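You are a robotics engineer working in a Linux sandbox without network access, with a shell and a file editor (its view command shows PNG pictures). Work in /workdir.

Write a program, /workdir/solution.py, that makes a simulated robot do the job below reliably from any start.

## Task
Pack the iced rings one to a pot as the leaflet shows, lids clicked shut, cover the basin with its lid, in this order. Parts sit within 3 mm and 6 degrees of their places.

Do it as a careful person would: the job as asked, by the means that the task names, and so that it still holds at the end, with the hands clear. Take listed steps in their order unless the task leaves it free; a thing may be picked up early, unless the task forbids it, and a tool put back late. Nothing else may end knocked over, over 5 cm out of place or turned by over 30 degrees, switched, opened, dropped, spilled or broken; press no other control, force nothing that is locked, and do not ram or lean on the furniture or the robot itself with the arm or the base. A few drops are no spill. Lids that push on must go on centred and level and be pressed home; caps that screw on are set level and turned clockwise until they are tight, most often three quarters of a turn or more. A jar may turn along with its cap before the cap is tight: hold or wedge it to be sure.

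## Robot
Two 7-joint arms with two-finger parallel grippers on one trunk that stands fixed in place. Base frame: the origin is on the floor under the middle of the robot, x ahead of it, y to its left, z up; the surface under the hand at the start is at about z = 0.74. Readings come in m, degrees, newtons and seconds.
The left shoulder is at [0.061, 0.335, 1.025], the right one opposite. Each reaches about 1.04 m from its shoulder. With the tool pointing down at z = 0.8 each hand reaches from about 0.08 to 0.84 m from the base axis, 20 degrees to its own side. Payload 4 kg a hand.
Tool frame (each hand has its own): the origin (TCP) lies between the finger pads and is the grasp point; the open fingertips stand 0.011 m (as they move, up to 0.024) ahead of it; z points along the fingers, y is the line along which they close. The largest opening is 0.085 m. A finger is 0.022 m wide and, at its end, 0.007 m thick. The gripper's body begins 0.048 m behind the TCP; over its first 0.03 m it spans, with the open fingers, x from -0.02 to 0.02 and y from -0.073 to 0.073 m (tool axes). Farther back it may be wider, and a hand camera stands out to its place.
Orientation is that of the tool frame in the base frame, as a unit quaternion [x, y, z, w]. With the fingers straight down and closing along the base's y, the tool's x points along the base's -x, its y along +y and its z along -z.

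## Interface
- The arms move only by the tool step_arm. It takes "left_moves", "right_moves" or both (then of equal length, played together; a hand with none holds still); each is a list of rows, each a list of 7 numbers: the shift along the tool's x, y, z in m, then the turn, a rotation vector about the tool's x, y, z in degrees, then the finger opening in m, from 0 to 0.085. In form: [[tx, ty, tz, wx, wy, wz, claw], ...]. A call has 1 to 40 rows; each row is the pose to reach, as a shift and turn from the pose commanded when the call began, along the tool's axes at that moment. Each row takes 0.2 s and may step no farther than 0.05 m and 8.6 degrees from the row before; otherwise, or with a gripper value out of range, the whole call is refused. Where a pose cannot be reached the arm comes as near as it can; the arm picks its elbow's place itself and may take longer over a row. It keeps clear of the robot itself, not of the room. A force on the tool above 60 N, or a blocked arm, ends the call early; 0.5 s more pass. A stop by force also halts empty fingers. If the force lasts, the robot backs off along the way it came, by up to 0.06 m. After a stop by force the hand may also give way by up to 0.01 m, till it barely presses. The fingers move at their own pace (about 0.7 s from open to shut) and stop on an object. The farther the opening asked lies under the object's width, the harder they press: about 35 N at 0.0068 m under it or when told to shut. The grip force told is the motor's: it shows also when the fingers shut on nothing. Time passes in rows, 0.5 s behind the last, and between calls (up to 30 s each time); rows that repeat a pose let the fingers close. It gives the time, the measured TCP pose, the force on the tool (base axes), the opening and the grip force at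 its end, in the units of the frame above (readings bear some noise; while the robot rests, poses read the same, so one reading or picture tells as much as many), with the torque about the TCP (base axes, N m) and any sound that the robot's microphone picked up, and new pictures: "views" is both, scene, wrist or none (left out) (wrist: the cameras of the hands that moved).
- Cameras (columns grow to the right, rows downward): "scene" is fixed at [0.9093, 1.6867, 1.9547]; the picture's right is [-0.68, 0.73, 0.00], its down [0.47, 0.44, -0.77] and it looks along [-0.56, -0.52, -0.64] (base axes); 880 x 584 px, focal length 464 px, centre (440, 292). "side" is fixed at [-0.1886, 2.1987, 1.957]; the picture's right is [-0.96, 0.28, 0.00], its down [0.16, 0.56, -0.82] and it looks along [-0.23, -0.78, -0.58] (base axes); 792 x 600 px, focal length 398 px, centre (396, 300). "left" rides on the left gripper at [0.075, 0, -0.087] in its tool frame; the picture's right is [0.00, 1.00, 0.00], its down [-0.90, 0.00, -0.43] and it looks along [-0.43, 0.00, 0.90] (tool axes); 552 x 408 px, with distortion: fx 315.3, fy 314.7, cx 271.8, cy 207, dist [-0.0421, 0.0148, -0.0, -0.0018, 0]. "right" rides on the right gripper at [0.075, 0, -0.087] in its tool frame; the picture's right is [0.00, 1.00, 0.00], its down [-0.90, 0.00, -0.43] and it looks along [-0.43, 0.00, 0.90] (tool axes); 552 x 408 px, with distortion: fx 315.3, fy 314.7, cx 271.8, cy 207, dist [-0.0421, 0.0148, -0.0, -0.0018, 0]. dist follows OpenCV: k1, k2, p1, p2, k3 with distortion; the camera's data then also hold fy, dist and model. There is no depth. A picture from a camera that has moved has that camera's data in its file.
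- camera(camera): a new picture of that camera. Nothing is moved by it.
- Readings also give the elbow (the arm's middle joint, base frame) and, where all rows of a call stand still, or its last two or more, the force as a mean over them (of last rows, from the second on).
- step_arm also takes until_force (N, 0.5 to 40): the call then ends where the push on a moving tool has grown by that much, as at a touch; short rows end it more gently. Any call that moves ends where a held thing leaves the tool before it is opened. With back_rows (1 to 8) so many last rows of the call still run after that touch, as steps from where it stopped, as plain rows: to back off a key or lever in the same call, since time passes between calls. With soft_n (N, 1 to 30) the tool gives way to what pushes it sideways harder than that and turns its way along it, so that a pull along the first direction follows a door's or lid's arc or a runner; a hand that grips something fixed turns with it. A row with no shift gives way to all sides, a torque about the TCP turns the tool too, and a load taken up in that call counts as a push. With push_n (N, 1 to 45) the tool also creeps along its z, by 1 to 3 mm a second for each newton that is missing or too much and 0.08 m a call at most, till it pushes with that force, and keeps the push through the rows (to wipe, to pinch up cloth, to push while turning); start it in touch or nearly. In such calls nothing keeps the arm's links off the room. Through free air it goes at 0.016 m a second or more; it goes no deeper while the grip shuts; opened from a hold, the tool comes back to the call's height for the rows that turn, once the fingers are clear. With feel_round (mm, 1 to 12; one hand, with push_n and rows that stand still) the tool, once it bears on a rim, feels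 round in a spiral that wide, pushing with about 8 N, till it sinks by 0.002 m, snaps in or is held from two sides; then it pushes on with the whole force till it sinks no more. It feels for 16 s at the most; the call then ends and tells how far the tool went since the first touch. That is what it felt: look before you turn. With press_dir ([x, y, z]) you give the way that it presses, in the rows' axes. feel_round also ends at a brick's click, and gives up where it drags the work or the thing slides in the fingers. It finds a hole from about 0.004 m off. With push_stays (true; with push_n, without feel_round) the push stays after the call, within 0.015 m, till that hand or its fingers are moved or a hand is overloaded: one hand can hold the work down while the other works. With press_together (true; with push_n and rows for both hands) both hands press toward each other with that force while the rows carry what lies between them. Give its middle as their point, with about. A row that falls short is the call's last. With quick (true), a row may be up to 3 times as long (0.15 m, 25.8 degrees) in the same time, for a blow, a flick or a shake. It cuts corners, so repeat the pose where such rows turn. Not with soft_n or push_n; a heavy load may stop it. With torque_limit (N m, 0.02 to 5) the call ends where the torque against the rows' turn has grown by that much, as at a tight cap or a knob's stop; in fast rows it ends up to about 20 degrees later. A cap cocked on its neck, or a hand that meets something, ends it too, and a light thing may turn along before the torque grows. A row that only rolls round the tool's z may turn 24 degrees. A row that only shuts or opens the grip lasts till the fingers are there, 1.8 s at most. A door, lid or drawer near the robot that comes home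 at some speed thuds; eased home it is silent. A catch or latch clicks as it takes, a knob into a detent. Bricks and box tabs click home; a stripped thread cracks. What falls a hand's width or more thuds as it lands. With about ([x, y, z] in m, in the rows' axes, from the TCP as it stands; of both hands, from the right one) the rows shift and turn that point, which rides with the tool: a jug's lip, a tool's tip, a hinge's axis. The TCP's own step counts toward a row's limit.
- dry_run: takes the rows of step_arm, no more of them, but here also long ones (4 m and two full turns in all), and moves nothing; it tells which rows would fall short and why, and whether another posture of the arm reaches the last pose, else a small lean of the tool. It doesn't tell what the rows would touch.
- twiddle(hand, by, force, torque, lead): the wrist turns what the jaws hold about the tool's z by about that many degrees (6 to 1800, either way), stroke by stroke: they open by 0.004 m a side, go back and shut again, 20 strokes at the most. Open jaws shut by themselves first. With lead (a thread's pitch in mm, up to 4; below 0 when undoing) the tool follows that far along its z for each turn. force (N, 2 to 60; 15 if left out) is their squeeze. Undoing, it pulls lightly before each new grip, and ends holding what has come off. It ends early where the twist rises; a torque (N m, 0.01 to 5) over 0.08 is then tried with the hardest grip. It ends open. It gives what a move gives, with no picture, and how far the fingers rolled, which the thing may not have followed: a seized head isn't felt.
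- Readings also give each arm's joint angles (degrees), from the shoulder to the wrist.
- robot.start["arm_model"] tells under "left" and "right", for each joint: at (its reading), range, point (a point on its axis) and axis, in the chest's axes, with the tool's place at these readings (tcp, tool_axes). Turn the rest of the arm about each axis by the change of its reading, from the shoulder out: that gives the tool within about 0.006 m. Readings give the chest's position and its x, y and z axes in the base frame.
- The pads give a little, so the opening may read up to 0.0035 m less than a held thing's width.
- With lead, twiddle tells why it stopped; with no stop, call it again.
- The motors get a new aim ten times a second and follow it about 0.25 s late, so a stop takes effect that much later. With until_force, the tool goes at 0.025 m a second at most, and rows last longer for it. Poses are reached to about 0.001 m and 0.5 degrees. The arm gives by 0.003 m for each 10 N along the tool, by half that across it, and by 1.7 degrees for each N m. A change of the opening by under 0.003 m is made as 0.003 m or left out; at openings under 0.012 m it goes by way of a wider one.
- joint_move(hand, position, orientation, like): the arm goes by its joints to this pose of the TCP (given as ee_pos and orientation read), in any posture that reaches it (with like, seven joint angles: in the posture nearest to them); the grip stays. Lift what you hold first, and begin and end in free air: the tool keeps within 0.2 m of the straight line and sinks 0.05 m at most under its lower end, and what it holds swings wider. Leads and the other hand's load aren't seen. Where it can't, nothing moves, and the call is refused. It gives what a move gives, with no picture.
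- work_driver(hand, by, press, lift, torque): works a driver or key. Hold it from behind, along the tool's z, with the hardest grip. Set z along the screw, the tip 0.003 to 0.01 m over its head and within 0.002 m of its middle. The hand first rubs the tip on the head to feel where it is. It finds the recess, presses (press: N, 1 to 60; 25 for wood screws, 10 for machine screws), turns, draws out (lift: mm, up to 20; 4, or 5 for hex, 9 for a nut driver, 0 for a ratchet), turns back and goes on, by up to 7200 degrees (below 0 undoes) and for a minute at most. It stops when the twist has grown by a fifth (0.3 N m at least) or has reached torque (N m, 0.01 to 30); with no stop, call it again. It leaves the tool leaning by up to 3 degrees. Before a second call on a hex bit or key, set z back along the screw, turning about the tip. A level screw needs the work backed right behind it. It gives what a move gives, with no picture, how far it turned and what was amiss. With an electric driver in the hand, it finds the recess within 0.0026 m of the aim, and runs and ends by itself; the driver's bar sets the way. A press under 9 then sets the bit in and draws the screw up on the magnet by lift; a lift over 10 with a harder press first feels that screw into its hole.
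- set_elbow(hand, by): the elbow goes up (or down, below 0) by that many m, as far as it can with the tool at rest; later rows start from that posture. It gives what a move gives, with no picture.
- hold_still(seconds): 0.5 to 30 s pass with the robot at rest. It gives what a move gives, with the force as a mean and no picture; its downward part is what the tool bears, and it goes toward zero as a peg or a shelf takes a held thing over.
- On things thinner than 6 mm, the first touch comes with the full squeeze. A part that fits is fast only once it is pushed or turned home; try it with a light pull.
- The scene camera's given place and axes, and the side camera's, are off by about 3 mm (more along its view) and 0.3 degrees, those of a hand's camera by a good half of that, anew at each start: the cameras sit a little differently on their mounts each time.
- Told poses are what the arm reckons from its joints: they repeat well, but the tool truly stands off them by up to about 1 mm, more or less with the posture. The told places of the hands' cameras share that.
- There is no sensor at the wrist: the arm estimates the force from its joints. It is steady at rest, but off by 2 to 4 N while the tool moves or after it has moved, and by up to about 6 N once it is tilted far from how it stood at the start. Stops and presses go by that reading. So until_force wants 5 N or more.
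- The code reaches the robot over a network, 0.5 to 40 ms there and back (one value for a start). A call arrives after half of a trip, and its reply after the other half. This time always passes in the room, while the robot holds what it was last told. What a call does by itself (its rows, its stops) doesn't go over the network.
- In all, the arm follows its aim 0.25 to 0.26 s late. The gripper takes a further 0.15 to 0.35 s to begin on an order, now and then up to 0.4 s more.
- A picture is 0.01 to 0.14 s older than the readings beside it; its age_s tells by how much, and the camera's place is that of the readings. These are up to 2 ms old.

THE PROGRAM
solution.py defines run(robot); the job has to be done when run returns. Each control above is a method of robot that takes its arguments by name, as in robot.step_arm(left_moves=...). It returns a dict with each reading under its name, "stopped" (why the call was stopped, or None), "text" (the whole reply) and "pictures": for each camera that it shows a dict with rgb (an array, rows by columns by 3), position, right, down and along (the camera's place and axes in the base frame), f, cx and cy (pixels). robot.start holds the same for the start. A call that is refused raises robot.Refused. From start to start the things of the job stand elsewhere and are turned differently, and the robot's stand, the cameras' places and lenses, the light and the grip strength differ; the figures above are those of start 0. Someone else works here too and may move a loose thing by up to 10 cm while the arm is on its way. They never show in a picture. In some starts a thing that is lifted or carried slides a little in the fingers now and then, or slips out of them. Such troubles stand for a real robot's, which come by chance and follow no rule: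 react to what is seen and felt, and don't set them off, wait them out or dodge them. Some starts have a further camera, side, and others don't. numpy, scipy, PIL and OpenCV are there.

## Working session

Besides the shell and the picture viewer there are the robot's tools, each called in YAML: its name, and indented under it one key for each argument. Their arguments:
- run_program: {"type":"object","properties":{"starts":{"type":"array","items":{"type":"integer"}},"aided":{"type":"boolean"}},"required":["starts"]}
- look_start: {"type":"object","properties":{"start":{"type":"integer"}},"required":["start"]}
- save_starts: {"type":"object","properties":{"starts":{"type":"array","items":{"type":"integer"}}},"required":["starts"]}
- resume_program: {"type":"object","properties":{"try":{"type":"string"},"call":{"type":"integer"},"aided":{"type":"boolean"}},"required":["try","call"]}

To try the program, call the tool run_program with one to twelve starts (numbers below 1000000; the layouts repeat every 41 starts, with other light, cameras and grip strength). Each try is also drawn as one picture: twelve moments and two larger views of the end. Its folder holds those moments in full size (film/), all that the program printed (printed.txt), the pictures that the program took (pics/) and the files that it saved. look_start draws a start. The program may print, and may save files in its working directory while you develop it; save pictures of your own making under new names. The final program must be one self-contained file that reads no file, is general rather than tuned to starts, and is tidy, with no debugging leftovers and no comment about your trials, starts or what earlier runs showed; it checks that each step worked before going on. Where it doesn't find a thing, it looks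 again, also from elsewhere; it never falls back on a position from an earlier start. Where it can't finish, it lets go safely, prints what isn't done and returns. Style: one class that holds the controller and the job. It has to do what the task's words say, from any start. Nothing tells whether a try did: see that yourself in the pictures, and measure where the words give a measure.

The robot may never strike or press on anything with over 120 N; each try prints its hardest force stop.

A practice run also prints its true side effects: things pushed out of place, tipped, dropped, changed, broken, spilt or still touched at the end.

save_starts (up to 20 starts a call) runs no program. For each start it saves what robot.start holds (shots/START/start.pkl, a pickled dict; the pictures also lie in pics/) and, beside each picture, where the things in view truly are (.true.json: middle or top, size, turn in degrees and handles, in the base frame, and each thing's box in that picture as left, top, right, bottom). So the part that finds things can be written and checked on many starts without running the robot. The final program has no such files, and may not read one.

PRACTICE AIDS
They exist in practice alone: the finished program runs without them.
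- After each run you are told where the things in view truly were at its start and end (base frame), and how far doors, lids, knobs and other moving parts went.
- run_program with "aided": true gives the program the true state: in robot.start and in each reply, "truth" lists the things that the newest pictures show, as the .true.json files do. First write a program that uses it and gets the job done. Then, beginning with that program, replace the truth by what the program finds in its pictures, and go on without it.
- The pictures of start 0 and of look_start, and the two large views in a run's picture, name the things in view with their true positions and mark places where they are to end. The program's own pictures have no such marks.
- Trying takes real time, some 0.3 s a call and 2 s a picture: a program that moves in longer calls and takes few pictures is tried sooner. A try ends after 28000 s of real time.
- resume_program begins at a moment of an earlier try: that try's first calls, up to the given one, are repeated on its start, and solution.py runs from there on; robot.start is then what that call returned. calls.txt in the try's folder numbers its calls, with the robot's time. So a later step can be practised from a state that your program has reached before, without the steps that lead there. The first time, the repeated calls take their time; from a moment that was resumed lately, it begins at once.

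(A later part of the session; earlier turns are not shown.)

```bash
cd /workdir; cat src/p1_head.py src/p2_control.py
```

```text
"""Packs the iced rings into lidded pots on the filling board, sets the sign up and covers the basin.

Everything is located with the two hand cameras, by fitting the things' edges to the pictures.
Poses are 4 x 4 matrices in the base frame; lengths are in metres and angles in degrees.
A hand's pose has its origin at the TCP, x towards the camera and z from the fingers to the wrist.
"""
import itertools
from functools import partial
from types import SimpleNamespace

import cv2
import numpy as np
from numpy.linalg import inv, norm
from scipy.optimize import least_squares
from scipy.spatial.transform import Rotation

UP = np.array([0.0, 0.0, 1.0])


def pose(position=(0, 0, 0), yaw=0.0, pitch=0.0):
    matrix = np.eye(4)
    matrix[:3, :3] = Rotation.from_euler("ZY", [yaw, -pitch], degrees=True).as_matrix()
    matrix[:3, 3] = position
    return matrix


def nudged(matrix, shift, turn=(0, 0, 0)):
    """The pose shifted, and turned about its own origin by a rotation vector, both in outer axes."""
    result = matrix.copy()
    result[:3, 3] += shift
    result[:3, :3] = Rotation.from_rotvec(turn).as_matrix() @ matrix[:3, :3]
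    return result


def change(start, goal):
    """The shift and the turn that nudge one pose to another."""
    return goal[:3, 3] - start[:3, 3], Rotation.from_matrix(goal[:3, :3] @ start[:3, :3].T).as_rotvec()


def tilted(turns):
    """The rotations that spin by the last entry about z and then tilt by the first two."""
    return Rotation.from_rotvec(turns * [1, 1, 0]) * Rotation.from_rotvec(turns * [0, 0, 1])


def apply(matrix, points):
    return np.asarray(points, float) @ matrix[:3, :3].T + matrix[:3, 3]


def yaw_of(matrix):
    return np.degrees(np.arctan2(-matrix[0, 1], matrix[1, 1]))


def lean_of(axis, yaw):
    """How far an axis leans back from upright, for one who looks along that yaw."""
    forward, _, upward = axis @ pose(yaw=yaw)[:3, :3]
    return np.degrees(np.arctan2(-forward, upward))


def apart(a, b):
    """The level distance between two poses."""
    return norm(a[:2, 3] - b[:2, 3])


def loop(half_x, half_y, radius, z, colour, at=(0, 0), foot=(0, 0), spacing=0.003):
    """Edge points round a level rounded rectangle, in which the colour mix is higher than outside.

    foot (outwards, upwards) leads to the lower edge of the wall, which is the outline where the wall shows.
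    Each row holds five vectors: point, foot point, outward normal, tangent and colour mix.
    """
    rows = []
    for quarter in range(4):
        a, b = (half_x, half_y) if quarter % 2 == 0 else (half_y, half_x)
        count = int(2 * (b - radius) / spacing)
        part = [(a, (b - radius) * (2 * (i + 0.5) / count - 1), 1, 0) for i in range(count)]
        count = int(np.pi / 2 * radius / spacing)
        for angle in (np.arange(count) + 0.5) / max(count, 1) * np.pi / 2:
            c, s = np.cos(angle), np.sin(angle)
            part.append((a - radius + radius * c, b - radius + radius * s, c, s))
        turn = pose(yaw=90 * quarter)[:3, :3]
        for x, y, c, s in part:
            point, normal = turn @ [x, y, z] + [*at, 0], turn @ [c, s, 0]
            rows.append([point, point + foot[0] * normal + foot[1] * UP, normal, np.cross(UP, normal), colour])
    return np.array(rows)


def circle(radius, z, colour, at=(0, 0), foot=(0, 0), spacing=0.003):
    return loop(radius, radius, radius, z, colour, at, foot, spacing)


def sides(rows):
    """A loop's far, left, near and right side."""
    quarter = np.rint(np.arctan2(rows[:, 2, 1], rows[:, 2, 0]) / (np.pi / 2)) % 4
    return [rows[quarter == index] for index in range(4)]


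def upright(rows):
    """Level edges stood up to face the robot, so that their x points up."""
    return np.concatenate([apply(pose(pitch=90), rows[:, :4]), rows[:, 4:]], axis=1)


def shape(*parts, contrast, needs, slack=1.0, rough=0.0, hints=()):
    """Edges to fit, with the least step in colour that counts and the share of each part that has to be found.

    slack (pixels) and rough (metres) tell how far a found edge may lie from the model's.
    Hints are edges that help the fit where they are found, but need not be.
    """
    rows = np.vstack([*parts, *hints])
    labels = np.repeat(np.arange(len(parts) + len(hints)), [len(part) for part in (*parts, *hints)])
    return SimpleNamespace(**dict(zip(("points", "feet", "normals", "tangents", "colours"), rows.swapaxes(0, 1))),
                           parts=[labels == index for index in range(len(parts))],
                           contrast=contrast, needs=needs, slack=slack, rough=rough)


def hoop(radius, z, count, tube=0.0, at=(0, 0), half=None):
    """A loop that shows as an edge however its thing lies; with a tube, the edge lies that far to its side."""
    half = half or (radius, radius)
    rows = loop(*half, radius, z, UP, at, spacing=(4 * sum(half) - 1.72 * radius) / count)
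    return SimpleNamespace(points=rows[:, 0], tangents=rows[:, 3], tube=tube)


def block(half_x, half_y, radius, top, wall=None, at=(0, 0)):
    """An upright prism on a rounded rectangle, or the wall of that thickness round it."""
    return SimpleNamespace(half=np.array([half_x, half_y]), radius=radius, top=top, wall=wall, at=at)


def outside(solid, points):
    """How far points lie outside a block, sideways; below 0 within it."""
    corner = np.abs(points[..., :2] - solid.at) - solid.half + solid.radius
    distance = norm(np.maximum(corner, 0), axis=-1) + np.minimum(corner.max(-1), 0) - solid.radius
    return distance if solid.wall is None else np.maximum(-distance, distance - solid.wall)


def fingertip(opening):
    """How far the fingertips stand ahead of the TCP."""
    return 0.011 + 0.055 * (np.sqrt(1 - ((opening / 2 - 0.007) / 0.055) ** 2) - 0.766)


def gripper(opening):
    """The corners of the gripper's convex parts: pad, link and knuckle on either side."""
    half, tip = opening / 2, fingertip(opening)
    parts = [(0.011, [(half + y, z - tip) for y in (0, 0.007) for z in (0, 0.038)]),
             (0.0135, [(half + y, z - tip) for y, z in ((0, 0.04), (0.013, 0.035), (0.032, 0.047), (0.032, 0.056))]),
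             (0.02, [(half + 0.002, 0.04 - tip), (half + 0.014, 0.044 - tip), (0.012, 0.06), (0.07, 0.055)])]
    return [np.array([(x, side * y, z) for x in (-width, width) for y, z in outline])
            for width, outline in parts for side in (-1, 1)]


# The robot and the table.
FLIP = np.diag([1.0, -1.0, -1.0, 1.0])
SHOULDER = {"left": np.array([0.061, 0.335, 1.025]), "right": np.array([0.061, -0.335, 1.025])}
OTHER = {"left": "right", "right": "left"}
REST = {"left": pose((0.46, 0.40, 1.09), 0, 10), "right": pose((0.46, -0.22, 1.09), 0, 10)}
PARKED = {"left": REST["left"], "right": pose((0.58, 0.0, 1.05), 25, 10)}
ELBOW_UP, ELBOW_IN = [0, 15, 0, 100, 0, 55, 0], [80, 31, 101, 93, -34, 83, 21]
WRIST = np.array([0, 0, 0.3095])
REACH = (0.29, 0.725)
CAMERA, SIGHT = np.array([0.075, 0, 0.087]), np.array([-0.43, 0, -0.903])
OPEN = 0.085
TABLE = 0.74
HEADROOM = 0.818

# The leaflet: the wells in the board's frame, with the ring that each is to get, and the sign's slot.
WELLS = [(x, y) for x in (0.03, -0.05) for y in (0.08, 0, -0.08)]
ICING = ["pink", "green", "white", "white", "pink", "green"]
WELL_DEPTH = 0.010
POT_FLOOR, LID_TOP, COVER_SEAT = 0.0035, 0.036, -0.001
SLOT = (0.078, 0)

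# Colour mixes (red, green, blue) that set a thing off from what lies round it.
WOOD, DARK, AMBER, CREAM = (1, -0.3, -0.4), (-0.6, -0.4, 0), (0.45, 0, -1), (0.7, 0.5, -0.2)

BOARD_EDGES = sides(loop(0.092, 0.125, 0, 0, WOOD, spacing=0.005))
SLOT_EDGES = loop(0.0019, 0.0355, 0, 0, DARK, at=SLOT)
WELL_EDGES = [circle(0.0255, 0, DARK, at=well, spacing=0.004) for well in WELLS]
SIGN_EDGES = sides(loop(0.0015, 0.035, 0, 0, CREAM, spacing=0.001))
POT_EDGES = np.vstack([circle(0.0261, 0, AMBER, foot=(-0.0035, -0.025)), circle(0.0249, 0, (-0.3, -0.7, 0))])
ROUND = range(0, 360, 10)

# The kinds of things. height: of the origin over what the thing stands on; floor: height of what it offers
# to stand on, from its origin; yaws: how it may lie; turns: those that leave it the same; flats: the ways
# that the fingers fit it; depth: of the fingertips under the origin; gap, width, squeeze: finger openings.
BOARD = SimpleNamespace(
    name="board", height=0.017, floor=0, yaws=range(-30, 31, 3), solids=[block(0.092, 0.125, 0, 0)])
TRAY = SimpleNamespace(
    name="tray", height=0.010, floor=-0.006, yaws=range(-30, 31, 3),
    model=shape(*sides(loop(0.1917, 0.1403, 0.0115, 0, (1, -1, 0), spacing=0.006)), contrast=2, needs=0.5, slack=1.5),
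    solids=[block(0.182, 0.131, 0.004, 0.002, wall=0.008), block(0.011, 0.045, 0, 0.008, at=(0.164, 0))])
BASIN = SimpleNamespace(
    name="basin", height=0.0564, floor=-0.0534, yaws=range(0, 180, 3),
    model=shape(*sides(loop(0.1382, 0.0867, 0.0213, 0, (0, -0.5, -0.5), spacing=0.005)),
                contrast=2, needs=0.5, slack=1.5),
    solids=[block(0.126, 0.078, 0.02, 0.002, wall=0.03), block(0.119, 0.073, 0.02, -0.010, wall=0.01),
            block(0.113, 0.068, 0.02, -0.024, wall=0.01), block(0.106, 0.064, 0.015, -0.038, wall=0.01)])
COVER = SimpleNamespace(
    name="basin lid", height=0.0044, yaws=range(0, 180, 3), turns=(0, 180), flats=range(15, 180, 30),
    model=shape(*sides(loop(0.1345, 0.0835, 0.0206, 0, (-1, 0, 1), spacing=0.005)),
                contrast=4, needs=0.5, slack=2),
    solids=[block(0.1345, 0.0835, 0.02, 0.008), block(0.11, 0.06, 0.02, 0.024), block(0.013, 0.013, 0.013, 0.043)],
    pitches=(24, 16, 8, 32), depth=-0.030, gap=0.045, width=0.0256, squeeze=0.018)
SIGN = SimpleNamespace(
    name="sign", kept=0.164, height=0.060, yaws=range(-30, 31, 3), turns=(0,), flats=(0,),
    model=shape(*SIGN_EDGES, contrast=3, needs=0.6), solids=[block(0.003, 0.035, 0, 0)],
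    pitches=(52, 47, 57, 62), depth=0.030, gap=OPEN, width=0.070, squeeze=0.067)
POT = SimpleNamespace(
    name="pot", kept=-0.1, height=0.025, yaws=(0,), turns=ROUND, flats=(0,),
    model=shape(POT_EDGES, contrast=2.5, needs=0.5, slack=1.5),
    hoops=[hoop(0.0255, 0, 28), hoop(0.0226, -0.0238, 12)], steepest=100, likeness=0.42, spins=False,
    solids=[block(0.0263, 0.0263, 0.0263, 0)],
    pitches=(30, 36, 24, 42, 18, 48, 12), depth=0.008, waist=0.001, gap=0.066, width=0.0515, squeeze=0.048)
LID = SimpleNamespace(
    name="lid", kept=0.05, height=0.016, yaws=(0,), turns=ROUND, flats=(0,),
    model=shape(circle(0.0258, 0, (0.33, 0.33, 0.33), foot=(0.001, -0.012)), contrast=1, needs=0.6, slack=2),
    hoops=[hoop(0.0258, 0, 20), hoop(0.0295, -0.006, 12), hoop(0.0295, -0.016, 12)], steepest=45, likeness=0.32, spins=False,
    solids=[block(0.0295, 0.0295, 0.0295, 0)],
    pitches=(36, 30, 42, 24, 48), depth=0.012, waist=0.010, gap=0.070, width=0.0592, squeeze=0.054)
RING = SimpleNamespace(
    name="ring", kept=0, height=0.008, yaws=(0,), turns=ROUND, flats=(0,),
    model=shape(circle(0.018, 0, (1, 0.3, -0.7), spacing=0.002), contrast=4, needs=0.65, slack=1, rough=0.001),
    hoops=[hoop(0.011, 0.002, 24, tube=0.007), hoop(0.011, 0.002, 12, tube=-0.0062)], steepest=90, likeness=0.66, spins=False,
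    solids=[block(0.0185, 0.0185, 0.0185, 0.007)],
    pitches=(24, 30, 18, 36, 12, 42), depth=0.004, waist=0, gap=0.047, width=0.0365, squeeze=0.0335)

# How things look over the board.
EMPTY_POT = shape(np.vstack([POT_EDGES, circle(0.0225, -0.0225, (-0.65, 1, 0))]), contrast=1.5, needs=0.45, slack=1.5)
RING_IN_POT = shape(circle(0.0182, 0, (-0.7, -0.2, 1), spacing=0.002), contrast=3, needs=0.6, slack=1.5, rough=0.0012)
LID_ON_POT = shape(circle(0.0295, -0.006, (-0.6, 0, 1), foot=(0, -0.01)), contrast=2, needs=0.5, slack=2)
SLOT_ALONE = shape(SLOT_EDGES, contrast=3, needs=0.5, slack=1.5)
SIGN_TOP = sides(loop(0.0015, 0.035, 0, 0, (0, 0.3, 0.7), spacing=0.001))
SIGN_FACE = shape(SIGN_TOP[2], *[upright(circle(0.0083, 0.0015, colour, at=(-0.0322, y), spacing=0.001))
                                 for y, colour in ((0.0195, (0.6, -1, 0.4)), (0, (-1, 1, 0)))],
                  hints=SIGN_TOP[1::2], contrast=1, needs=0.5, slack=1.5)
KNOB = shape(circle(0.0118, 0.041, (0.3, 0.5, 0.2), spacing=0.0015), contrast=2, needs=0.7, slack=1, rough=0.001)
COVER_ASKEW = SimpleNamespace(**{**vars(COVER), "model": KNOB, "depth": -0.034})
FALLEN_SIGN = SimpleNamespace(
    name="sign", height=0.0015, steepest=100, likeness=0.45, spins=True,
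    hoops=[hoop(0, 0.0015, 26, half=(0.03, 0.035))]
    + [hoop(0.0083, 0.0015, 8.1, at=(-0.0022, y)) for y in (-0.0195, 0, 0.0195)])


class Packer:
    """The controller and the job."""

    def __init__(self, robot):
        self.robot = robot
        self.state = robot.start
        self.aim = {hand: self.tool(hand) for hand in SHOULDER}
        self.opening = dict.fromkeys(SHOULDER, OPEN)
        self.mount = dict.fromkeys(SHOULDER, np.eye(4))
        self.busy = None
        self.load = None
        self.last_seen = np.eye(4)
        self.taken = []
        self.clicks = 0
        self.things = []
        self.board = self.tray = self.basin = self.cover = None
        self.rightmost = -0.37
        self.setbacks = 0
        self.chance = np.random.default_rng(0)

    # ------------------------------------------------------------------ moving

    def tool(self, hand):
        turn = Rotation.from_quat(self.state[hand + "_orientation"]).as_rotvec()
        return nudged(np.eye(4), self.state[hand + "_ee_pos"], turn) @ FLIP

    @staticmethod
    def within_reach(hand, tool):
        """The pose, shifted level as far as the wrist needs it."""
        arm = apply(tool, WRIST) - SHOULDER[hand]
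        length = np.sqrt(max(np.clip(norm(arm), *REACH) ** 2 - arm[2] ** 2, 0))
        return nudged(tool, [*(arm[:2] * (length / norm(arm[:2]) - 1)), 0])

    def move(self, hand, *way, opening=None, look=False, stride=0.04, settle=3, **options):
        """Leads the hand through the poses, easing in and out of each; returns the view at the end if asked."""
        self.opening[hand] = self.opening[hand] if opening is None else opening
        poses, start = [], self.aim[hand]
        for goal in way:
            shift, turn = change(start, goal)
            count = int(np.ceil(np.pi / 2 * max(norm(shift) / stride, np.degrees(norm(turn)) / 8) - 0.01))
            shares = (1 - np.cos(np.pi * np.arange(1, count + 1) / max(count, 1))) / 2
            poses += [self.within_reach(hand, nudged(start, share * shift, share * turn)) for share in shares]
            start = goal
        poses += [poses[-1] if poses else self.aim[hand]] * settle
        while poses:
            rows, poses = poses[:40], poses[40:]
            self.play(hand, rows, views="wrist" if look and not poses else "none", **options)
            if self.state["stopped"]:
                break
        if look:
            picture = self.state["pictures"].get(hand) or self.robot.camera(camera=hand)["pictures"][hand]
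            return self.make_view(hand, picture)
        return None

    def play(self, hand, poses, **options):
        """Sends one call of rows, keeps track of the commanded pose and checks that all went as asked."""
        axes = (self.aim[hand] @ FLIP)[:3, :3]
        steps = [change(self.aim[hand], goal) for goal in poses]
        rows = [[*map(float, shift @ axes), *map(float, np.degrees(turn @ axes)), float(self.opening[hand])]
                for shift, turn in steps]
        self.state = self.robot.step_arm(**{hand + "_moves": rows}, **options)
        shift, turn = change(poses[-1], self.tool(hand))
        trust = 1 if self.state["stopped"] or norm(shift) > 0.002 else 0.4
        self.aim[hand] = nudged(poses[-1], trust * shift, trust * turn)
        self.clicks += "snap" in self.state["text"]
        if self.load and self.state[hand + "_finger_force"] < 1.5:
            self.last_seen, self.load = self.tool(hand) @ self.load.held, None
            raise RuntimeError("the load has left the fingers")
        if "out of reach" in self.state["text"]:
            raise RuntimeError(f"the {hand} hand fell short")
        if self.state["stopped"] and "push_n" not in options and "as much as was asked" not in self.state["stopped"]:
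            raise RuntimeError(f"the {hand} hand was stopped")

    def lower(self, hand, goal, look=False, force=7, stride=0.006):
        """Moves level to the goal and then down to it, but stops at a touch."""
        above = nudged(goal, (self.aim[hand][2, 3] - goal[2, 3]) * UP)
        return self.move(hand, above, goal, look=look, stride=stride, until_force=force)

    def short_of(self, hand, goal):
        return self.tool(hand)[2, 3] - goal[2, 3]

    def rise(self, hand, by, **options):
        return self.move(hand, nudged(self.aim[hand], by * UP), stride=0.02, **options)

    def travel(self, hand, goal, **options):
        """Takes the hand up and over everything, to the goal or, if that is low, to the place above it."""
        if self.busy != hand or (hand == "right" and self.swings_out(goal)):
            self.engage(hand)
        hang = 0.03
        if self.load:
            tool = self.aim[hand]
            hang = tool[2, 3] - (tool @ self.load.held)[2, 3] + self.load.thing.kind.height
        way = [nudged(end, max(0, HEADROOM + hang - end[2, 3]) * UP) for end in (self.aim[hand], goal)]
        return self.move(hand, *way, settle=4, **options)

    def swings_out(self, goal):
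        """Whether the right elbow might come near the wall on the way to the goal."""
        now, then = (self.bearing("right", end[:3, 3]) for end in (self.aim["right"], goal))
        return then < 25 and (now > max(20, then + 15) or self.state["right_elbow"][1] < SHOULDER["right"][1])

    def park(self):
        if self.busy:
            self.travel(self.busy, PARKED[self.busy])
            self.busy = None

    def engage(self, hand):
        """Readies both arms for one's work. The right one works with its elbow inwards, away from the wall."""
        self.park()
        self.unfold(OTHER[hand], ELBOW_UP)
        self.unfold(hand, ELBOW_IN if hand == "right" else ELBOW_UP)
        self.busy = hand

    def unfold(self, hand, posture):
        """Brings the arm, from free air, to its rest pose, if it can in a posture like that one."""
        goal = REST[hand] @ FLIP
        try:
            self.state = self.robot.joint_move(hand=hand, position=goal[:3, 3].tolist(), like=posture,
                                               orientation=Rotation.from_matrix(goal[:3, :3]).as_quat().tolist())
            self.aim[hand] = self.tool(hand)
        except self.robot.Refused:
            self.move(hand, REST[hand])

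    @staticmethod
    def bearing(hand, point):
        return np.degrees(np.arctan2(*(point - SHOULDER[hand])[1::-1]))

    def overlook(self, hand, point, distance, yaw=0.0, pitch=25.5):
        """A view of the point, with the point clear above the fingers in the picture."""
        turn = pose(yaw=yaw, pitch=pitch)
        camera = CAMERA + distance * SIGHT + [0.1 * distance, 0, 0]
        goal = nudged(turn, point - apply(turn, camera))
        beyond = max(0, self.rightmost - goal[1, 3], self.rightmost - apply(goal, WRIST)[1])
        opening = None if self.load and self.load.hand == hand else OPEN
        return self.travel(hand, nudged(goal, (0, beyond, 0)), opening=opening, look=True)

    # ------------------------------------------------------------------ planning grips

    @staticmethod
    def grip(kind, pitch, flat):
        """The hand's pose in the frame of the thing that it holds."""
        tip, turn = fingertip(kind.width), pose(yaw=flat, pitch=pitch)
        middle = apply(turn, [-0.011 * np.clip(pitch / 40, -1, 1), 0, -tip])
        lowest = apply(turn, [-0.011 * np.sign(pitch), 0, -tip])
        return nudged(turn, [-middle[0], -middle[1], -lowest[2] - kind.depth])

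    @staticmethod
    def touching(tool, point):
        """The pose shifted so that the lowest edge of the shut fingertips is at the point."""
        return nudged(tool, point - apply(tool, [-0.011, 0, -fingertip(0)]))

    def clearance(self, tools, opening, ignore):
        """For each pose, the least distance between the gripper and the known things."""
        points = [a + share * (b - a) for part in gripper(opening) for a, b in itertools.combinations(part, 2)
                  if a[0] == b[0] or a[1] == b[1] for share in (0, 0.33, 0.67, 1)]
        points += [(0.04 * np.cos(a), 0.04 * np.sin(a), z) for a in np.radians(ROUND[::2]) for z in (0.075, 0.1)]
        points = np.unique(np.round(points, 5), axis=0)
        points = np.array([apply(tool, points) for tool in tools])
        least = np.full(len(tools), 0.02)
        for thing in self.things:
            if thing is ignore or apart(thing.place, tools[0]) > 0.14 + norm(thing.kind.solids[0].half):
                continue
            local = apply(inv(thing.place), points)
            for solid in thing.kind.solids:
                aside, above = outside(solid, local), local[..., 2] - solid.top
                gap = np.hypot(np.maximum(aside, 0), np.maximum(above, 0)) + np.minimum(np.maximum(aside, above), 0)
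                least = np.minimum(least, gap.min(1))
        return least

    def best_turn(self, hand, thing, place, grip):
        """The cost and the pose of the easiest way to hold a thing at that place."""
        options, spare = [], 0.002 if self.load else 0.012
        for turn in thing.kind.turns:
            turned = place @ pose(yaw=turn)
            tool = turned @ grip
            wrist = apply(tool, WRIST)
            twist = (yaw_of(tool) - self.bearing(hand, place[:3, 3]) + 180) % 360 - 180
            if (REACH[0] + spare < norm(wrist - SHOULDER[hand]) < REACH[1] - spare and abs(twist) < 85
                    and wrist[1] > self.rightmost):
                options.append((twist, turned, tool))
        if not options:
            return np.inf, None
        twists, places, tools = zip(*options)
        tightness = np.maximum(0.007 - self.clearance(tools, thing.kind.gap, thing), 0)
        costs = (np.array(twists) / 40) ** 2 + (tightness / 0.002) ** 2
        costs += 0.5 * self.setbacks * self.chance.random(len(costs))
        return costs.min(), places[costs.argmin()]

    def plan(self, things, goal, usual_hand):
        """Chooses the thing, the hand and the grip with which one of the things gets to the goal most easily."""
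        kind, best, least = things[0].kind, None, np.inf
        for hand, (rank, pitch), flat in itertools.product(
                sorted(SHOULDER, key=lambda hand: hand != usual_hand), enumerate(kind.pitches), kind.flats):
            grip, cost = self.grip(kind, pitch, flat), 0.3 * rank + 8 * (hand != usual_hand)
            if cost < least and goal is not None:
                cost += self.best_turn(hand, things[0], goal, grip)[0]
            for thing in things:
                if cost < least:
                    more, place = self.best_turn(hand, thing, thing.place, grip)
                    if cost + more < least:
                        best, least = SimpleNamespace(thing=thing, hand=hand, grip=grip, place=place), cost + more
        if best is None:
            raise RuntimeError(f"no hand reaches both the {kind.name} and its place")
        return best
```

```bash
cd /workdir; cat src/p3_vision.py src/p4_find.py
```

```text
    # ------------------------------------------------------------------ pictures

    def make_view(self, hand, picture):
        """The picture with its camera's pose and a mask of the pixels that the fingers leave free."""
        axes = np.array([picture["right"], picture["down"], picture["along"]], float).T
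        told = nudged(np.eye(4), picture["position"], Rotation.from_matrix(axes).as_rotvec())
        view = SimpleNamespace(
            hand=hand, told=told, camera=told @ self.mount[hand], tool=self.tool(hand),
            image=cv2.GaussianBlur(picture["rgb"].astype(np.float32), (0, 0), 0.7),
            free=np.zeros(picture["rgb"].shape[:2], np.uint8),
            focal=np.array([picture["f"], picture.get("fy", picture["f"])]),
            centre=np.array([picture["cx"], picture["cy"]]), lens=picture.get("dist", np.zeros(5)))
        view.free[3:-28, 3:-3] = 1
        return self.hiding(view, [apply(view.tool, part) for part in gripper(self.state[hand + "_width"])])

    @staticmethod
    def unmasked(view):
        return SimpleNamespace(**{**vars(view), "free": np.ones_like(view.free)})

    def hiding(self, view, bodies, margin=5):
        """The view without the pixels of these convex bodies."""
        free = view.free.copy()
        for points in bodies:
            hull = cv2.convexHull(self.project(view, points).clip(-3000, 3000).astype(np.int32))
            cv2.fillConvexPoly(free, hull, 0)
            cv2.polylines(free, [hull], True, 0, 2 * margin)
        return SimpleNamespace(**{**vars(view), "free": free})

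    @staticmethod
    def body(kind, place):
        solid = kind.solids[0]
        outline = loop(*solid.half, solid.radius, solid.top, UP, foot=(0, -solid.top - kind.height), spacing=0.004)
        return apply(place, np.vstack(outline[:, :2]))

    @staticmethod
    def project(view, points, camera=None):
        camera = view.camera if camera is None else camera
        local = (points - camera[:3, 3]) @ camera[:3, :3]
        depth = np.maximum(local[..., 2], 1e-3)
        x, y = (local[..., 0] / depth).clip(-3, 3), (local[..., 1] / depth).clip(-3, 3)
        k1, k2, p1, p2 = view.lens[:4]
        r = x * x + y * y
        gain = 1 + k1 * r + k2 * r * r
        bent = [x * gain + 2 * p1 * x * y + p2 * (r + 2 * x * x), y * gain + p1 * (r + 2 * y * y) + 2 * p2 * x * y]
        return np.stack(bent, -1) * view.focal + view.centre

    @staticmethod
    def sample(image, pixels):
        pixels = pixels.astype(np.float32)
        return cv2.remap(image, pixels[..., 0], pixels[..., 1], cv2.INTER_LINEAR)

    def edges(self, view, model, place, reach):
        """Seeks each of the model's edge points across its edge, within reach pixels."""
        points = apply(place, model.points)
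        pixels = self.project(view, points)
        along = self.project(view, points + 1e-4 * model.tangents @ place[:3, :3].T) - pixels
        along /= norm(along, axis=1, keepdims=True) + 1e-12
        out = np.c_[-along[:, 1], along[:, 0]]
        feet = self.project(view, apply(place, model.feet))
        lower = (((feet - pixels) * out).sum(1) > 0)[:, None]
        pixels = np.where(lower, feet, pixels)
        steps = np.arange(-reach - 1.5, reach + 1.51, 0.5)
        track = pixels[:, None] + steps[None, :, None] * out[:, None]
        profile = np.mean([self.sample(view.image, track + k * along[:, None]) for k in (-2, -1, 0, 1, 2)], 0)
        profile = np.einsum("nsc,nc->ns", profile, model.colours)
        fall = (profile[:, :-4] - profile[:, 4:]) / 2
        rows, best = np.arange(len(points)), fall[:, 1:-1].argmax(1) + 1
        before, peak, after = fall[rows, best - 1], fall[rows, best], fall[rows, best + 1]
        offset = steps[best + 2] + 0.25 * np.clip((before - after) / np.minimum(before - 2 * peak + after, -1e-6), -1, 1)
        shown = self.sample(view.free, pixels[None])[0] > 0
        found = shown & (peak > model.contrast) & (peak >= np.maximum(before, after))
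        found &= self.sample(view.free, (pixels + offset[:, None] * out)[None])[0] > 0
        return SimpleNamespace(points=np.where(lower, model.feet, model.points), out=out, offset=offset,
                               pixels=pixels + offset[:, None] * out, shown=shown, found=found)

    def misfit(self, view, edges, place, camera=None):
        error = ((self.project(view, apply(place, edges.points), camera) - edges.pixels) * edges.out).sum(1)
        return error[edges.found]

    def fit(self, view, model, place, free="xyw", reach=8):
        """Refines a pose along the free axes (x, y, z and turns u, v, w about them).

        Tells the share of the model's edge that shows, and the share of that which the picture bears out.
        """
        scale = np.array([axis in free for axis in "xyzuvw"]) * [1e-3, 1e-3, 1e-3, 1e-2, 1e-2, 1e-2]
        basis = np.diag(scale)[scale > 0]
        rough = model.rough * view.focal[0] / norm((place - view.camera)[:3, 3])

        def changed(values):
            return nudged(place, *np.split(values @ basis, 2))

        for width in [w for w in (24, 14, 8, 5) if w <= reach] + [3, 2]:
            edges = self.edges(view, model, place, width + rough)
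            if edges.found.sum() >= 8:
                place = changed(least_squares(
                    lambda values: np.r_[self.misfit(view, edges, changed(values)), 0.1 * values],
                    np.zeros(len(basis)), loss="cauchy", f_scale=0.25 * width * model.slack + rough, max_nfev=20).x)
        edges = self.edges(view, model, place, 3 + rough)
        borne_out = edges.found & (np.abs(edges.offset) < model.slack + rough)
        support = min([borne_out[part & edges.shown].mean() for part in model.parts
                       if edges.shown[part].sum() >= min(12, part.sum())], default=0.0)
        return SimpleNamespace(place=place, shown=edges.shown.mean(), support=support, good=support >= model.needs,
                               overall=borne_out.mean())

    def search(self, view, model, near, radius, yaws=(0,), count=1, blur=1.0):
        """The level poses within the radius at which the picture's edges match the model best."""
        cell, size = 0.0015, norm(model.points[:, :2], axis=1).max()
        half, margin = int((radius + size) / cell) + 2, int(size / cell) + 2
        xs = np.arange(-half, half + 1) * cell
        grid = np.stack([*np.meshgrid(xs, xs, indexing="ij"), np.zeros((len(xs),) * 2)], -1)
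        pixels = self.project(view, grid + near[:3, 3] + np.median(model.points[:, 2]) * UP)
        plan = cv2.GaussianBlur(self.sample(view.image, pixels), (0, 0), blur)
        free = cv2.erode(self.sample(view.free, pixels), np.ones((5, 5), np.uint8))
        fields = []
        for colour in np.unique(model.colours, axis=0):
            slope = np.stack(np.gradient(plan @ colour.astype(np.float32)), -1)
            slope *= (free / np.sqrt((slope ** 2).sum(-1) + (model.contrast / blur) ** 2))[..., None]
            fields.append(((model.colours == colour).all(1), slope.astype(np.float32)))
        scores = []
        for yaw in yaws:
            turn, score = pose(yaw=yaw)[:2, :2], 0
            for chosen, slope in fields:
                kernel = np.zeros((2 * margin + 1, 2 * margin + 1, 2), np.float32)
                cells = np.rint(model.points[chosen, :2] @ turn.T / cell).astype(int) + margin
                np.add.at(kernel, tuple(cells.T), -model.normals[chosen, :2] @ turn.T / len(model.points))
                score = score + cv2.matchTemplate(slope, kernel, cv2.TM_CCORR)
            scores.append(score)
        score, best_yaw = np.max(scores, 0), np.argmax(scores, 0)
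        grid = grid[margin:-margin, margin:-margin]
        score[norm(grid, axis=-1) > radius] = -1
        places = []
        while len(places) < count and score.max() > 0.1:
            peak = np.unravel_index(score.argmax(), score.shape)
            places.append(pose(near[:3, 3] + grid[peak], yaws[best_yaw[peak]]))
            score[norm(grid - grid[peak], axis=-1) < min(size, 0.03)] = -1
        return places

    def outline(self, view, circles, poses):
        """For each pose (position, tilt and spin), a hoop's pixels and its normals there as complex numbers."""
        turns = tilted(poses[:, 3:]).as_matrix().swapaxes(1, 2)
        points = poses[:, None, :3] + circles.points @ turns
        pixels = self.project(view, points) @ [1, 1j]
        out = 1j * (self.project(view, points + 1e-4 * circles.tangents @ turns) @ [1, 1j] - pixels)
        out *= np.sign((out.conj() * (pixels - pixels.mean(1, keepdims=True))).real) / (np.abs(out) + 1e-12)
        pixels += out * circles.tube * view.focal[0] / norm(points - view.camera[:3, 3], axis=-1)
        return np.stack([pixels.real, pixels.imag], -1), -np.sign(circles.tube) * out if circles.tube else out ** 2

    def unexplained(self, view, kind):
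        """The directions of those edges in the view that no known thing accounts for.

        A ring is paler than what lies round it, a pot is amber, and a lid is a faint line on grey.
        """
        free, palest = view.free.copy(), view.image.min(2, keepdims=True)
        if kind is RING:
            image, grain = palest, 32
        elif kind is FALLEN_SIGN:
            image, grain = view.image, 8
        elif kind is POT:
            image, grain = view.image, 8
            free &= cv2.dilate((image @ [1, 1, -2] > 0.5 * image.sum(2)).astype(np.uint8), np.ones((7, 7)))
        else:
            image, grain = view.image - cv2.GaussianBlur(view.image, (0, 0), 1), 0.5
            free &= cv2.dilate((palest > 0.55 * view.image).all(2).astype(np.uint8), np.ones((3, 3)))
        for thing in self.things:
            if thing.kind in ([RING] if kind is RING else [POT, LID]):
                poses = np.r_[change(np.eye(4), thing.place)][None]
                lines = [self.outline(view, circles, poses)[0][0] for circles in thing.kind.hoops]
                cv2.polylines(free, [line.round().astype(np.int32) for line in lines], True, 0, 3)
        down, right = np.gradient(image, axis=(0, 1))
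        slope, energy = right + 1j * down, (right ** 2 + down ** 2).sum(2)
        energy = np.maximum(energy, 0.5 * cv2.dilate(energy, np.ones((3, 3)))) + grain
        field = slope.sum(2) / np.sqrt(energy) if kind is RING else (slope ** 2).sum(2) / energy
        return np.stack([field.real, field.imag], -1) * free[..., None]

    def scan(self, views, kind, near):
        """The pose, at any height and tilt, in which a thing best fits the views' unexplained edges, and how well."""
        fields, count = [self.unexplained(view, kind) for view in views], 160000

        def likeness(poses, fields):
            scores = []
            for view, field in zip(views, fields):
                pixels, normals = map(np.hstack, zip(*[self.outline(view, circles, poses) for circles in kind.hoops]))
                scores.append((self.sample(field, pixels) @ [1, 1j] * normals.conj()).real.mean(1))
            return (np.mean(scores, 0) + np.min(scores, 0)) / (2 + (norm(poses[:, :2] - near[:2], axis=1) / 0.13) ** 2)

        tilts = np.radians(kind.steepest) * self.chance.random(count) ** 2 * np.exp(6.28j * self.chance.random(count))
        heights = TABLE + kind.height + self.chance.uniform(-0.001, 0.05, count)
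        spins = self.chance.normal(np.pi * (np.arange(count) % 2), 0.5) * kind.spins
        poses = np.c_[self.chance.normal(near[:2], 0.035, (count, 2)), heights, tilts.real, tilts.imag, spins]
        for keep, blur in (1000, 3), (500, 2.2), (200, 1.5), (60, 1), (20, 0.7), (10, 0.5), (1, 0.5):
            blurred = [cv2.GaussianBlur(field, (0, 0), blur) for field in fields]
            scores = np.hstack([likeness(poses[at:at + 1000], blurred) for at in range(0, len(poses), 1000)])
            poses = poses[np.argsort(-scores)]
            cells = np.round(poses / np.repeat([0.003, 0.3], 3) / blur)
            poses = poses[np.sort(np.unique(cells, axis=0, return_index=True)[1])[:keep]]
            steps = self.chance.normal(0, blur * np.array([7e-4, 7e-4, 7e-4, 0.06, 0.06, 0.03 * kind.spins]), (39, len(poses), 6))
            flipped = np.c_[poses[:, :3], poses[:, 3:] * (1 - np.pi / norm(poses[:, 3:], axis=1, keepdims=True))]
            if kind.spins:
                flipped = poses + [0, 0, 0, 0, 0, np.pi]
            poses = np.vstack([poses, *(poses + steps), *(flipped + steps)])
            poses = poses[norm(poses[:, 3:5], axis=1) <= np.radians(kind.steepest)]
        return nudged(np.eye(4), poses[0, :3], tilted(poses[0, 3:]).as_rotvec()), scores.max()

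    # ------------------------------------------------------------------ finding things

    def add(self, kind, place, **traits):
        self.things.append(SimpleNamespace(**{"kind": kind, "place": place, "well": None, "icing": None, **traits}))
        return self.things[-1]

    def forget(self, things):
        self.things = [thing for thing in self.things if not any(thing is gone for gone in things)]

    def loose(self, kind):
        return [thing for thing in self.things if thing.kind is kind and thing.well is None]

    def packed(self, kind, well):
        return next((thing for thing in self.things if thing.kind is kind and thing.well == well), None)

    def standing(self, kind, place):
        """The level pose that a thing of this kind has when it stands there."""
        floor = TABLE
        for base in (self.tray, self.basin, self.board):
            if base and base.kind is not kind:
                local, solid = apply(inv(base.place), place[:3, 3]), base.kind.solids[0]
                if (np.abs(local[:2]) < solid.half).all():
                    floor = base.place[2, 3] + base.kind.floor
        return pose([*place[:2, 3], floor + kind.height], yaw_of(place))

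    def model_of(self, kind):
        if kind is not BOARD:
            return kind.model
        hollows = [edges for well, edges in zip(WELLS, WELL_EDGES) if not self.packed(POT, well)]
        hollows += [] if self.packed(SIGN, SLOT) else [SLOT_EDGES]
        return shape(*BOARD_EDGES, hints=hollows, contrast=2.5, needs=0.5, slack=2)

    def spot(self, view, kind, near, radius):
        """The pose of a large thing within the radius, if the view shows it."""
        model = self.model_of(kind)
        for guess in self.search(view, model, near, radius, kind.yaws, count=3, blur=1.5):
            seen = self.fit(view, model, guess, "xyzw")
            error = seen.place[2, 3] - near[2, 3]
            if seen.good and seen.shown > 0.6 and abs(error) < 0.012:
                return nudged(seen.place, -error * UP)
        return None

    def find(self, kind, hand, near, radius=0.3):
        """Looks for a large thing from above, and again from other places till it shows."""
        for eye, x, y in ((hand, 0, 0), (hand, 0, 0.14), (hand, -0.12, 0), (OTHER[hand], 0, 0), (hand, 0.1, -0.06)):
            view = self.overlook(eye, np.array([near[0] + x, near[1] + y, TABLE]), 0.5)
            place = self.spot(view, kind, pose([*near[:2], TABLE + kind.height]), radius)
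            if place is not None:
                return place
        raise RuntimeError(f"the {kind.name} is not to be seen")

    def shift(self, thing, place):
        """Notes a thing's new pose, and takes what is packed on the board along."""
        motion = place @ inv(thing.place)
        for one in self.things:
            if one is thing or (thing is self.board and one.well is not None):
                one.place = motion @ one.place

    def unobstructed(self, view, target=None):
        """The view without the load and the things packed on the board, but for the target."""
        bodies = [self.body(thing.kind, thing.place) for thing in self.things
                  if thing.well is not None and thing is not target and thing.kind is not RING]
        if self.load:
            bodies.append(self.body(self.load.thing.kind, view.tool @ self.load.held))
        return self.hiding(view, bodies, margin=3)

    def still_there(self, view, thing):
        """Whether the view shows a large thing about where it was; notes its pose if so."""
        seen = self.fit(self.unobstructed(view), self.model_of(thing.kind), thing.place)
        if seen.good and apart(seen.place, thing.place) < 0.005:
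            self.shift(thing, seen.place)
            return True
        return False

    def find_again(self, thing, hand):
        self.shift(thing, self.find(thing.kind, hand, thing.place[:3, 3], radius=0.15))

    def see_fingers(self, view):
        """The hand's pose as its own camera sees it, from the inner edges of the fingertips."""
        opening = self.state[view.hand + "_width"]
        tips = [sides(loop(0.009, opening / 2, 0, -fingertip(opening), WOOD, spacing=0.001))[side] for side in (1, 3)]
        seen = self.fit(self.unmasked(view), shape(*tips, contrast=4, needs=0.6, slack=1.5), view.tool, "xyz", reach=14)
        if not seen.good:
            raise RuntimeError("the fingers are not to be seen")
        return seen.place

    def calibrate(self, hand):
        """Finds how the hand's camera sits on its mount, from three views of the board and one of the fingers."""
        model, outward = self.model_of(BOARD), 1 if hand == "left" else -1
        views, sightings = [], []
        for turn, pitch, distance in ((0, 28, 0.33), (-20, 45, 0.24), (38, 45, 0.26)):
            middle = self.board.place[:3, 3]
            view = self.overlook(hand, middle, distance, self.bearing(hand, middle) + outward * turn, pitch)
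            place = self.spot(view, BOARD, self.board.place, 0.13)
            if place is None:
                self.find_again(self.board, hand)
                raise RuntimeError("the board is not where it was")
            self.shift(self.board, place)
            views.append(view)
            sightings.append(inv(view.camera) @ self.fit(view, model, place, "xyzuvw", reach=14).place)
        close = self.travel(hand, pose(middle, self.bearing(hand, middle), 33), opening=0.045, look=True)
        fingers = inv(close.camera) @ self.see_fingers(close)

        def unknowns(values):
            return (nudged(np.eye(4), values[:3] * 1e-3, values[3:6] * 1e-3),
                    nudged(place, [*values[6:8] * 1e-3, 0], values[8] * 1e-3 * UP))

        def errors(values):
            mount, board = unknowns(values)
            changes = [change(board, view.told @ mount @ seen) for view, seen in zip(views, sightings)]
            return np.r_[values[:6] / [1.7, 1.7, 3, 5, 5, 5], (np.array(changes) / [[0.0007], [0.001]]).ravel(),
                         (inv(close.tool) @ close.told @ mount @ fingers)[1:3, 3] / [0.0003, 0.0015]]

        result = least_squares(errors, np.zeros(9))
        if np.abs(result.fun).max() > 6:
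            raise RuntimeError("the views of the board disagree")
        self.mount[hand], board = unknowns(result.x)
        self.shift(self.board, board)

    def colour(self, view, place):
        """The colour of a ring or a knob, from the pixels that are not overexposed."""
        points = np.vstack([circle(radius, 0.004, UP, spacing=0.002) for radius in np.arange(0.007, 0.0165, 0.001)])
        pixels = self.sample(view.image, self.project(view, apply(place, points[:, 0]))[None])[0]
        peak = pixels.max(1)
        red, green, blue = np.log(pixels[peak <= max(245, np.percentile(peak, 15))] + 1).T
        magenta = np.median(red + blue - 2 * green)
        warmth = np.median(red - blue)
        if abs(warmth) > 0.7:
            return "plain" if warmth > 0 else "blue"
        return "pink" if magenta > 0.12 else "green" if magenta < -0.1 else "white"

    def has_hole(self, view, place):
        """Whether what looks like a ring is darker in its middle, as the glaring floor of an empty pot is not."""
        def blue(*radii):
            points = np.vstack([circle(radius, 0.003, UP, spacing=0.001)[:, 0] for radius in radii])
            return self.sample(view.image, self.project(view, apply(place, points))[None])[..., 2]

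        return np.percentile(blue(0.002, 0.003, 0.004, 0.005), 15) < 0.6 * np.percentile(blue(0.009, 0.011, 0.013), 25)

    def notice(self, view, kind, near, radius):
        """Brings the list of loose pots, lids or rings up to date with what the view shows within the radius."""
        known = [thing for thing in self.loose(kind) if apart(thing.place, near) < radius]
        guesses = [thing.place for thing in known]
        guesses += self.search(view, kind.model, self.standing(kind, near), radius, count=10)
        size, found = kind.solids[0].radius, []
        for index, guess in enumerate(guesses):
            others = [thing for thing in self.things if thing.well is not None or thing.kind is POT is not kind]
            if any(apart(guess, thing.place) < 1.5 * size for thing in found + others):
                continue
            seen = self.fit(view, kind.model, self.standing(kind, guess), "xy")
            if seen.good and seen.shown > 0.6:
                thing = next((one for one in self.loose(kind) if apart(one.place, seen.place) < size), None)
                found.append(thing or self.add(kind, seen.place))
                found[-1].place = seen.place
                if kind is RING and seen.shown > 0.95:
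                    found[-1].icing = self.colour(view, seen.place)
            elif index < len(known) and seen.shown > 0.9 and seen.support < 0.6 * kind.model.needs:
                self.forget([known[index]])
        return found

    def home(self, kind):
        """Where things of a kind are kept, and the hand on that side."""
        return (self.basin, "left") if kind is RING else (self.tray, "right")

    def gather(self, kind, icing, count):
        """The loose things of a kind; looks where they are kept, and then round about, till so many are known."""
        home, hand = self.home(kind)
        for x, y in (0, 0), (-0.07, 0), (0.07, 0), (0, 0.12), (0, -0.12):
            if sum(thing.icing == icing for thing in self.loose(kind)) >= count:
                break
            if x == y == 0 and self.setbacks:
                self.find_again(home, hand)
            near = self.standing(kind, nudged(home.place @ pose((kind.kept, 0, 0)), (x, y, 0)))
            self.notice(self.overlook(hand, near[:3, 3], 0.27), kind, near, 0.17)
        return [thing for thing in self.loose(kind) if thing.icing == icing]

    def sight(self, hand, kind, point):
        """Scans three views of the point for a thing that is not accounted for."""
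        bearing, outward = self.bearing(hand, point), 1 if hand == "left" else -1
        views = [self.overlook(hand, point, distance, bearing + outward * turn, pitch)
                 for distance, turn, pitch in ((0.27, 0, 25), (0.19, 25, 45), (0.19, -20, 12))]
        return self.scan(views, kind, point)

    def trace(self, kind, hand, home):
        """The pose of a stray thing, sought round where it was last seen and round its home."""
        shifts = [(0, 0, 0)] + [pose(yaw=angle)[:3, 0] * 0.09 for angle in range(0, 360, 60)]
        best, most = None, 0.6 * kind.likeness
        for middle, shift in itertools.product((self.last_seen, home), shifts):
            point = np.array([*middle[:2, 3], TABLE + 0.025]) + shift
            if point[1] > self.rightmost:
                place, likeness = self.sight(hand, kind, point)
                if likeness > most and apart(place, pose(point)) > 0.02:
                    place, likeness = max((place, likeness), self.sight(hand, kind, place[:3, 3]), key=lambda x: x[1])
                if likeness > most:
                    best, most = place, likeness
            if most > kind.likeness:
                break
        return best
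```

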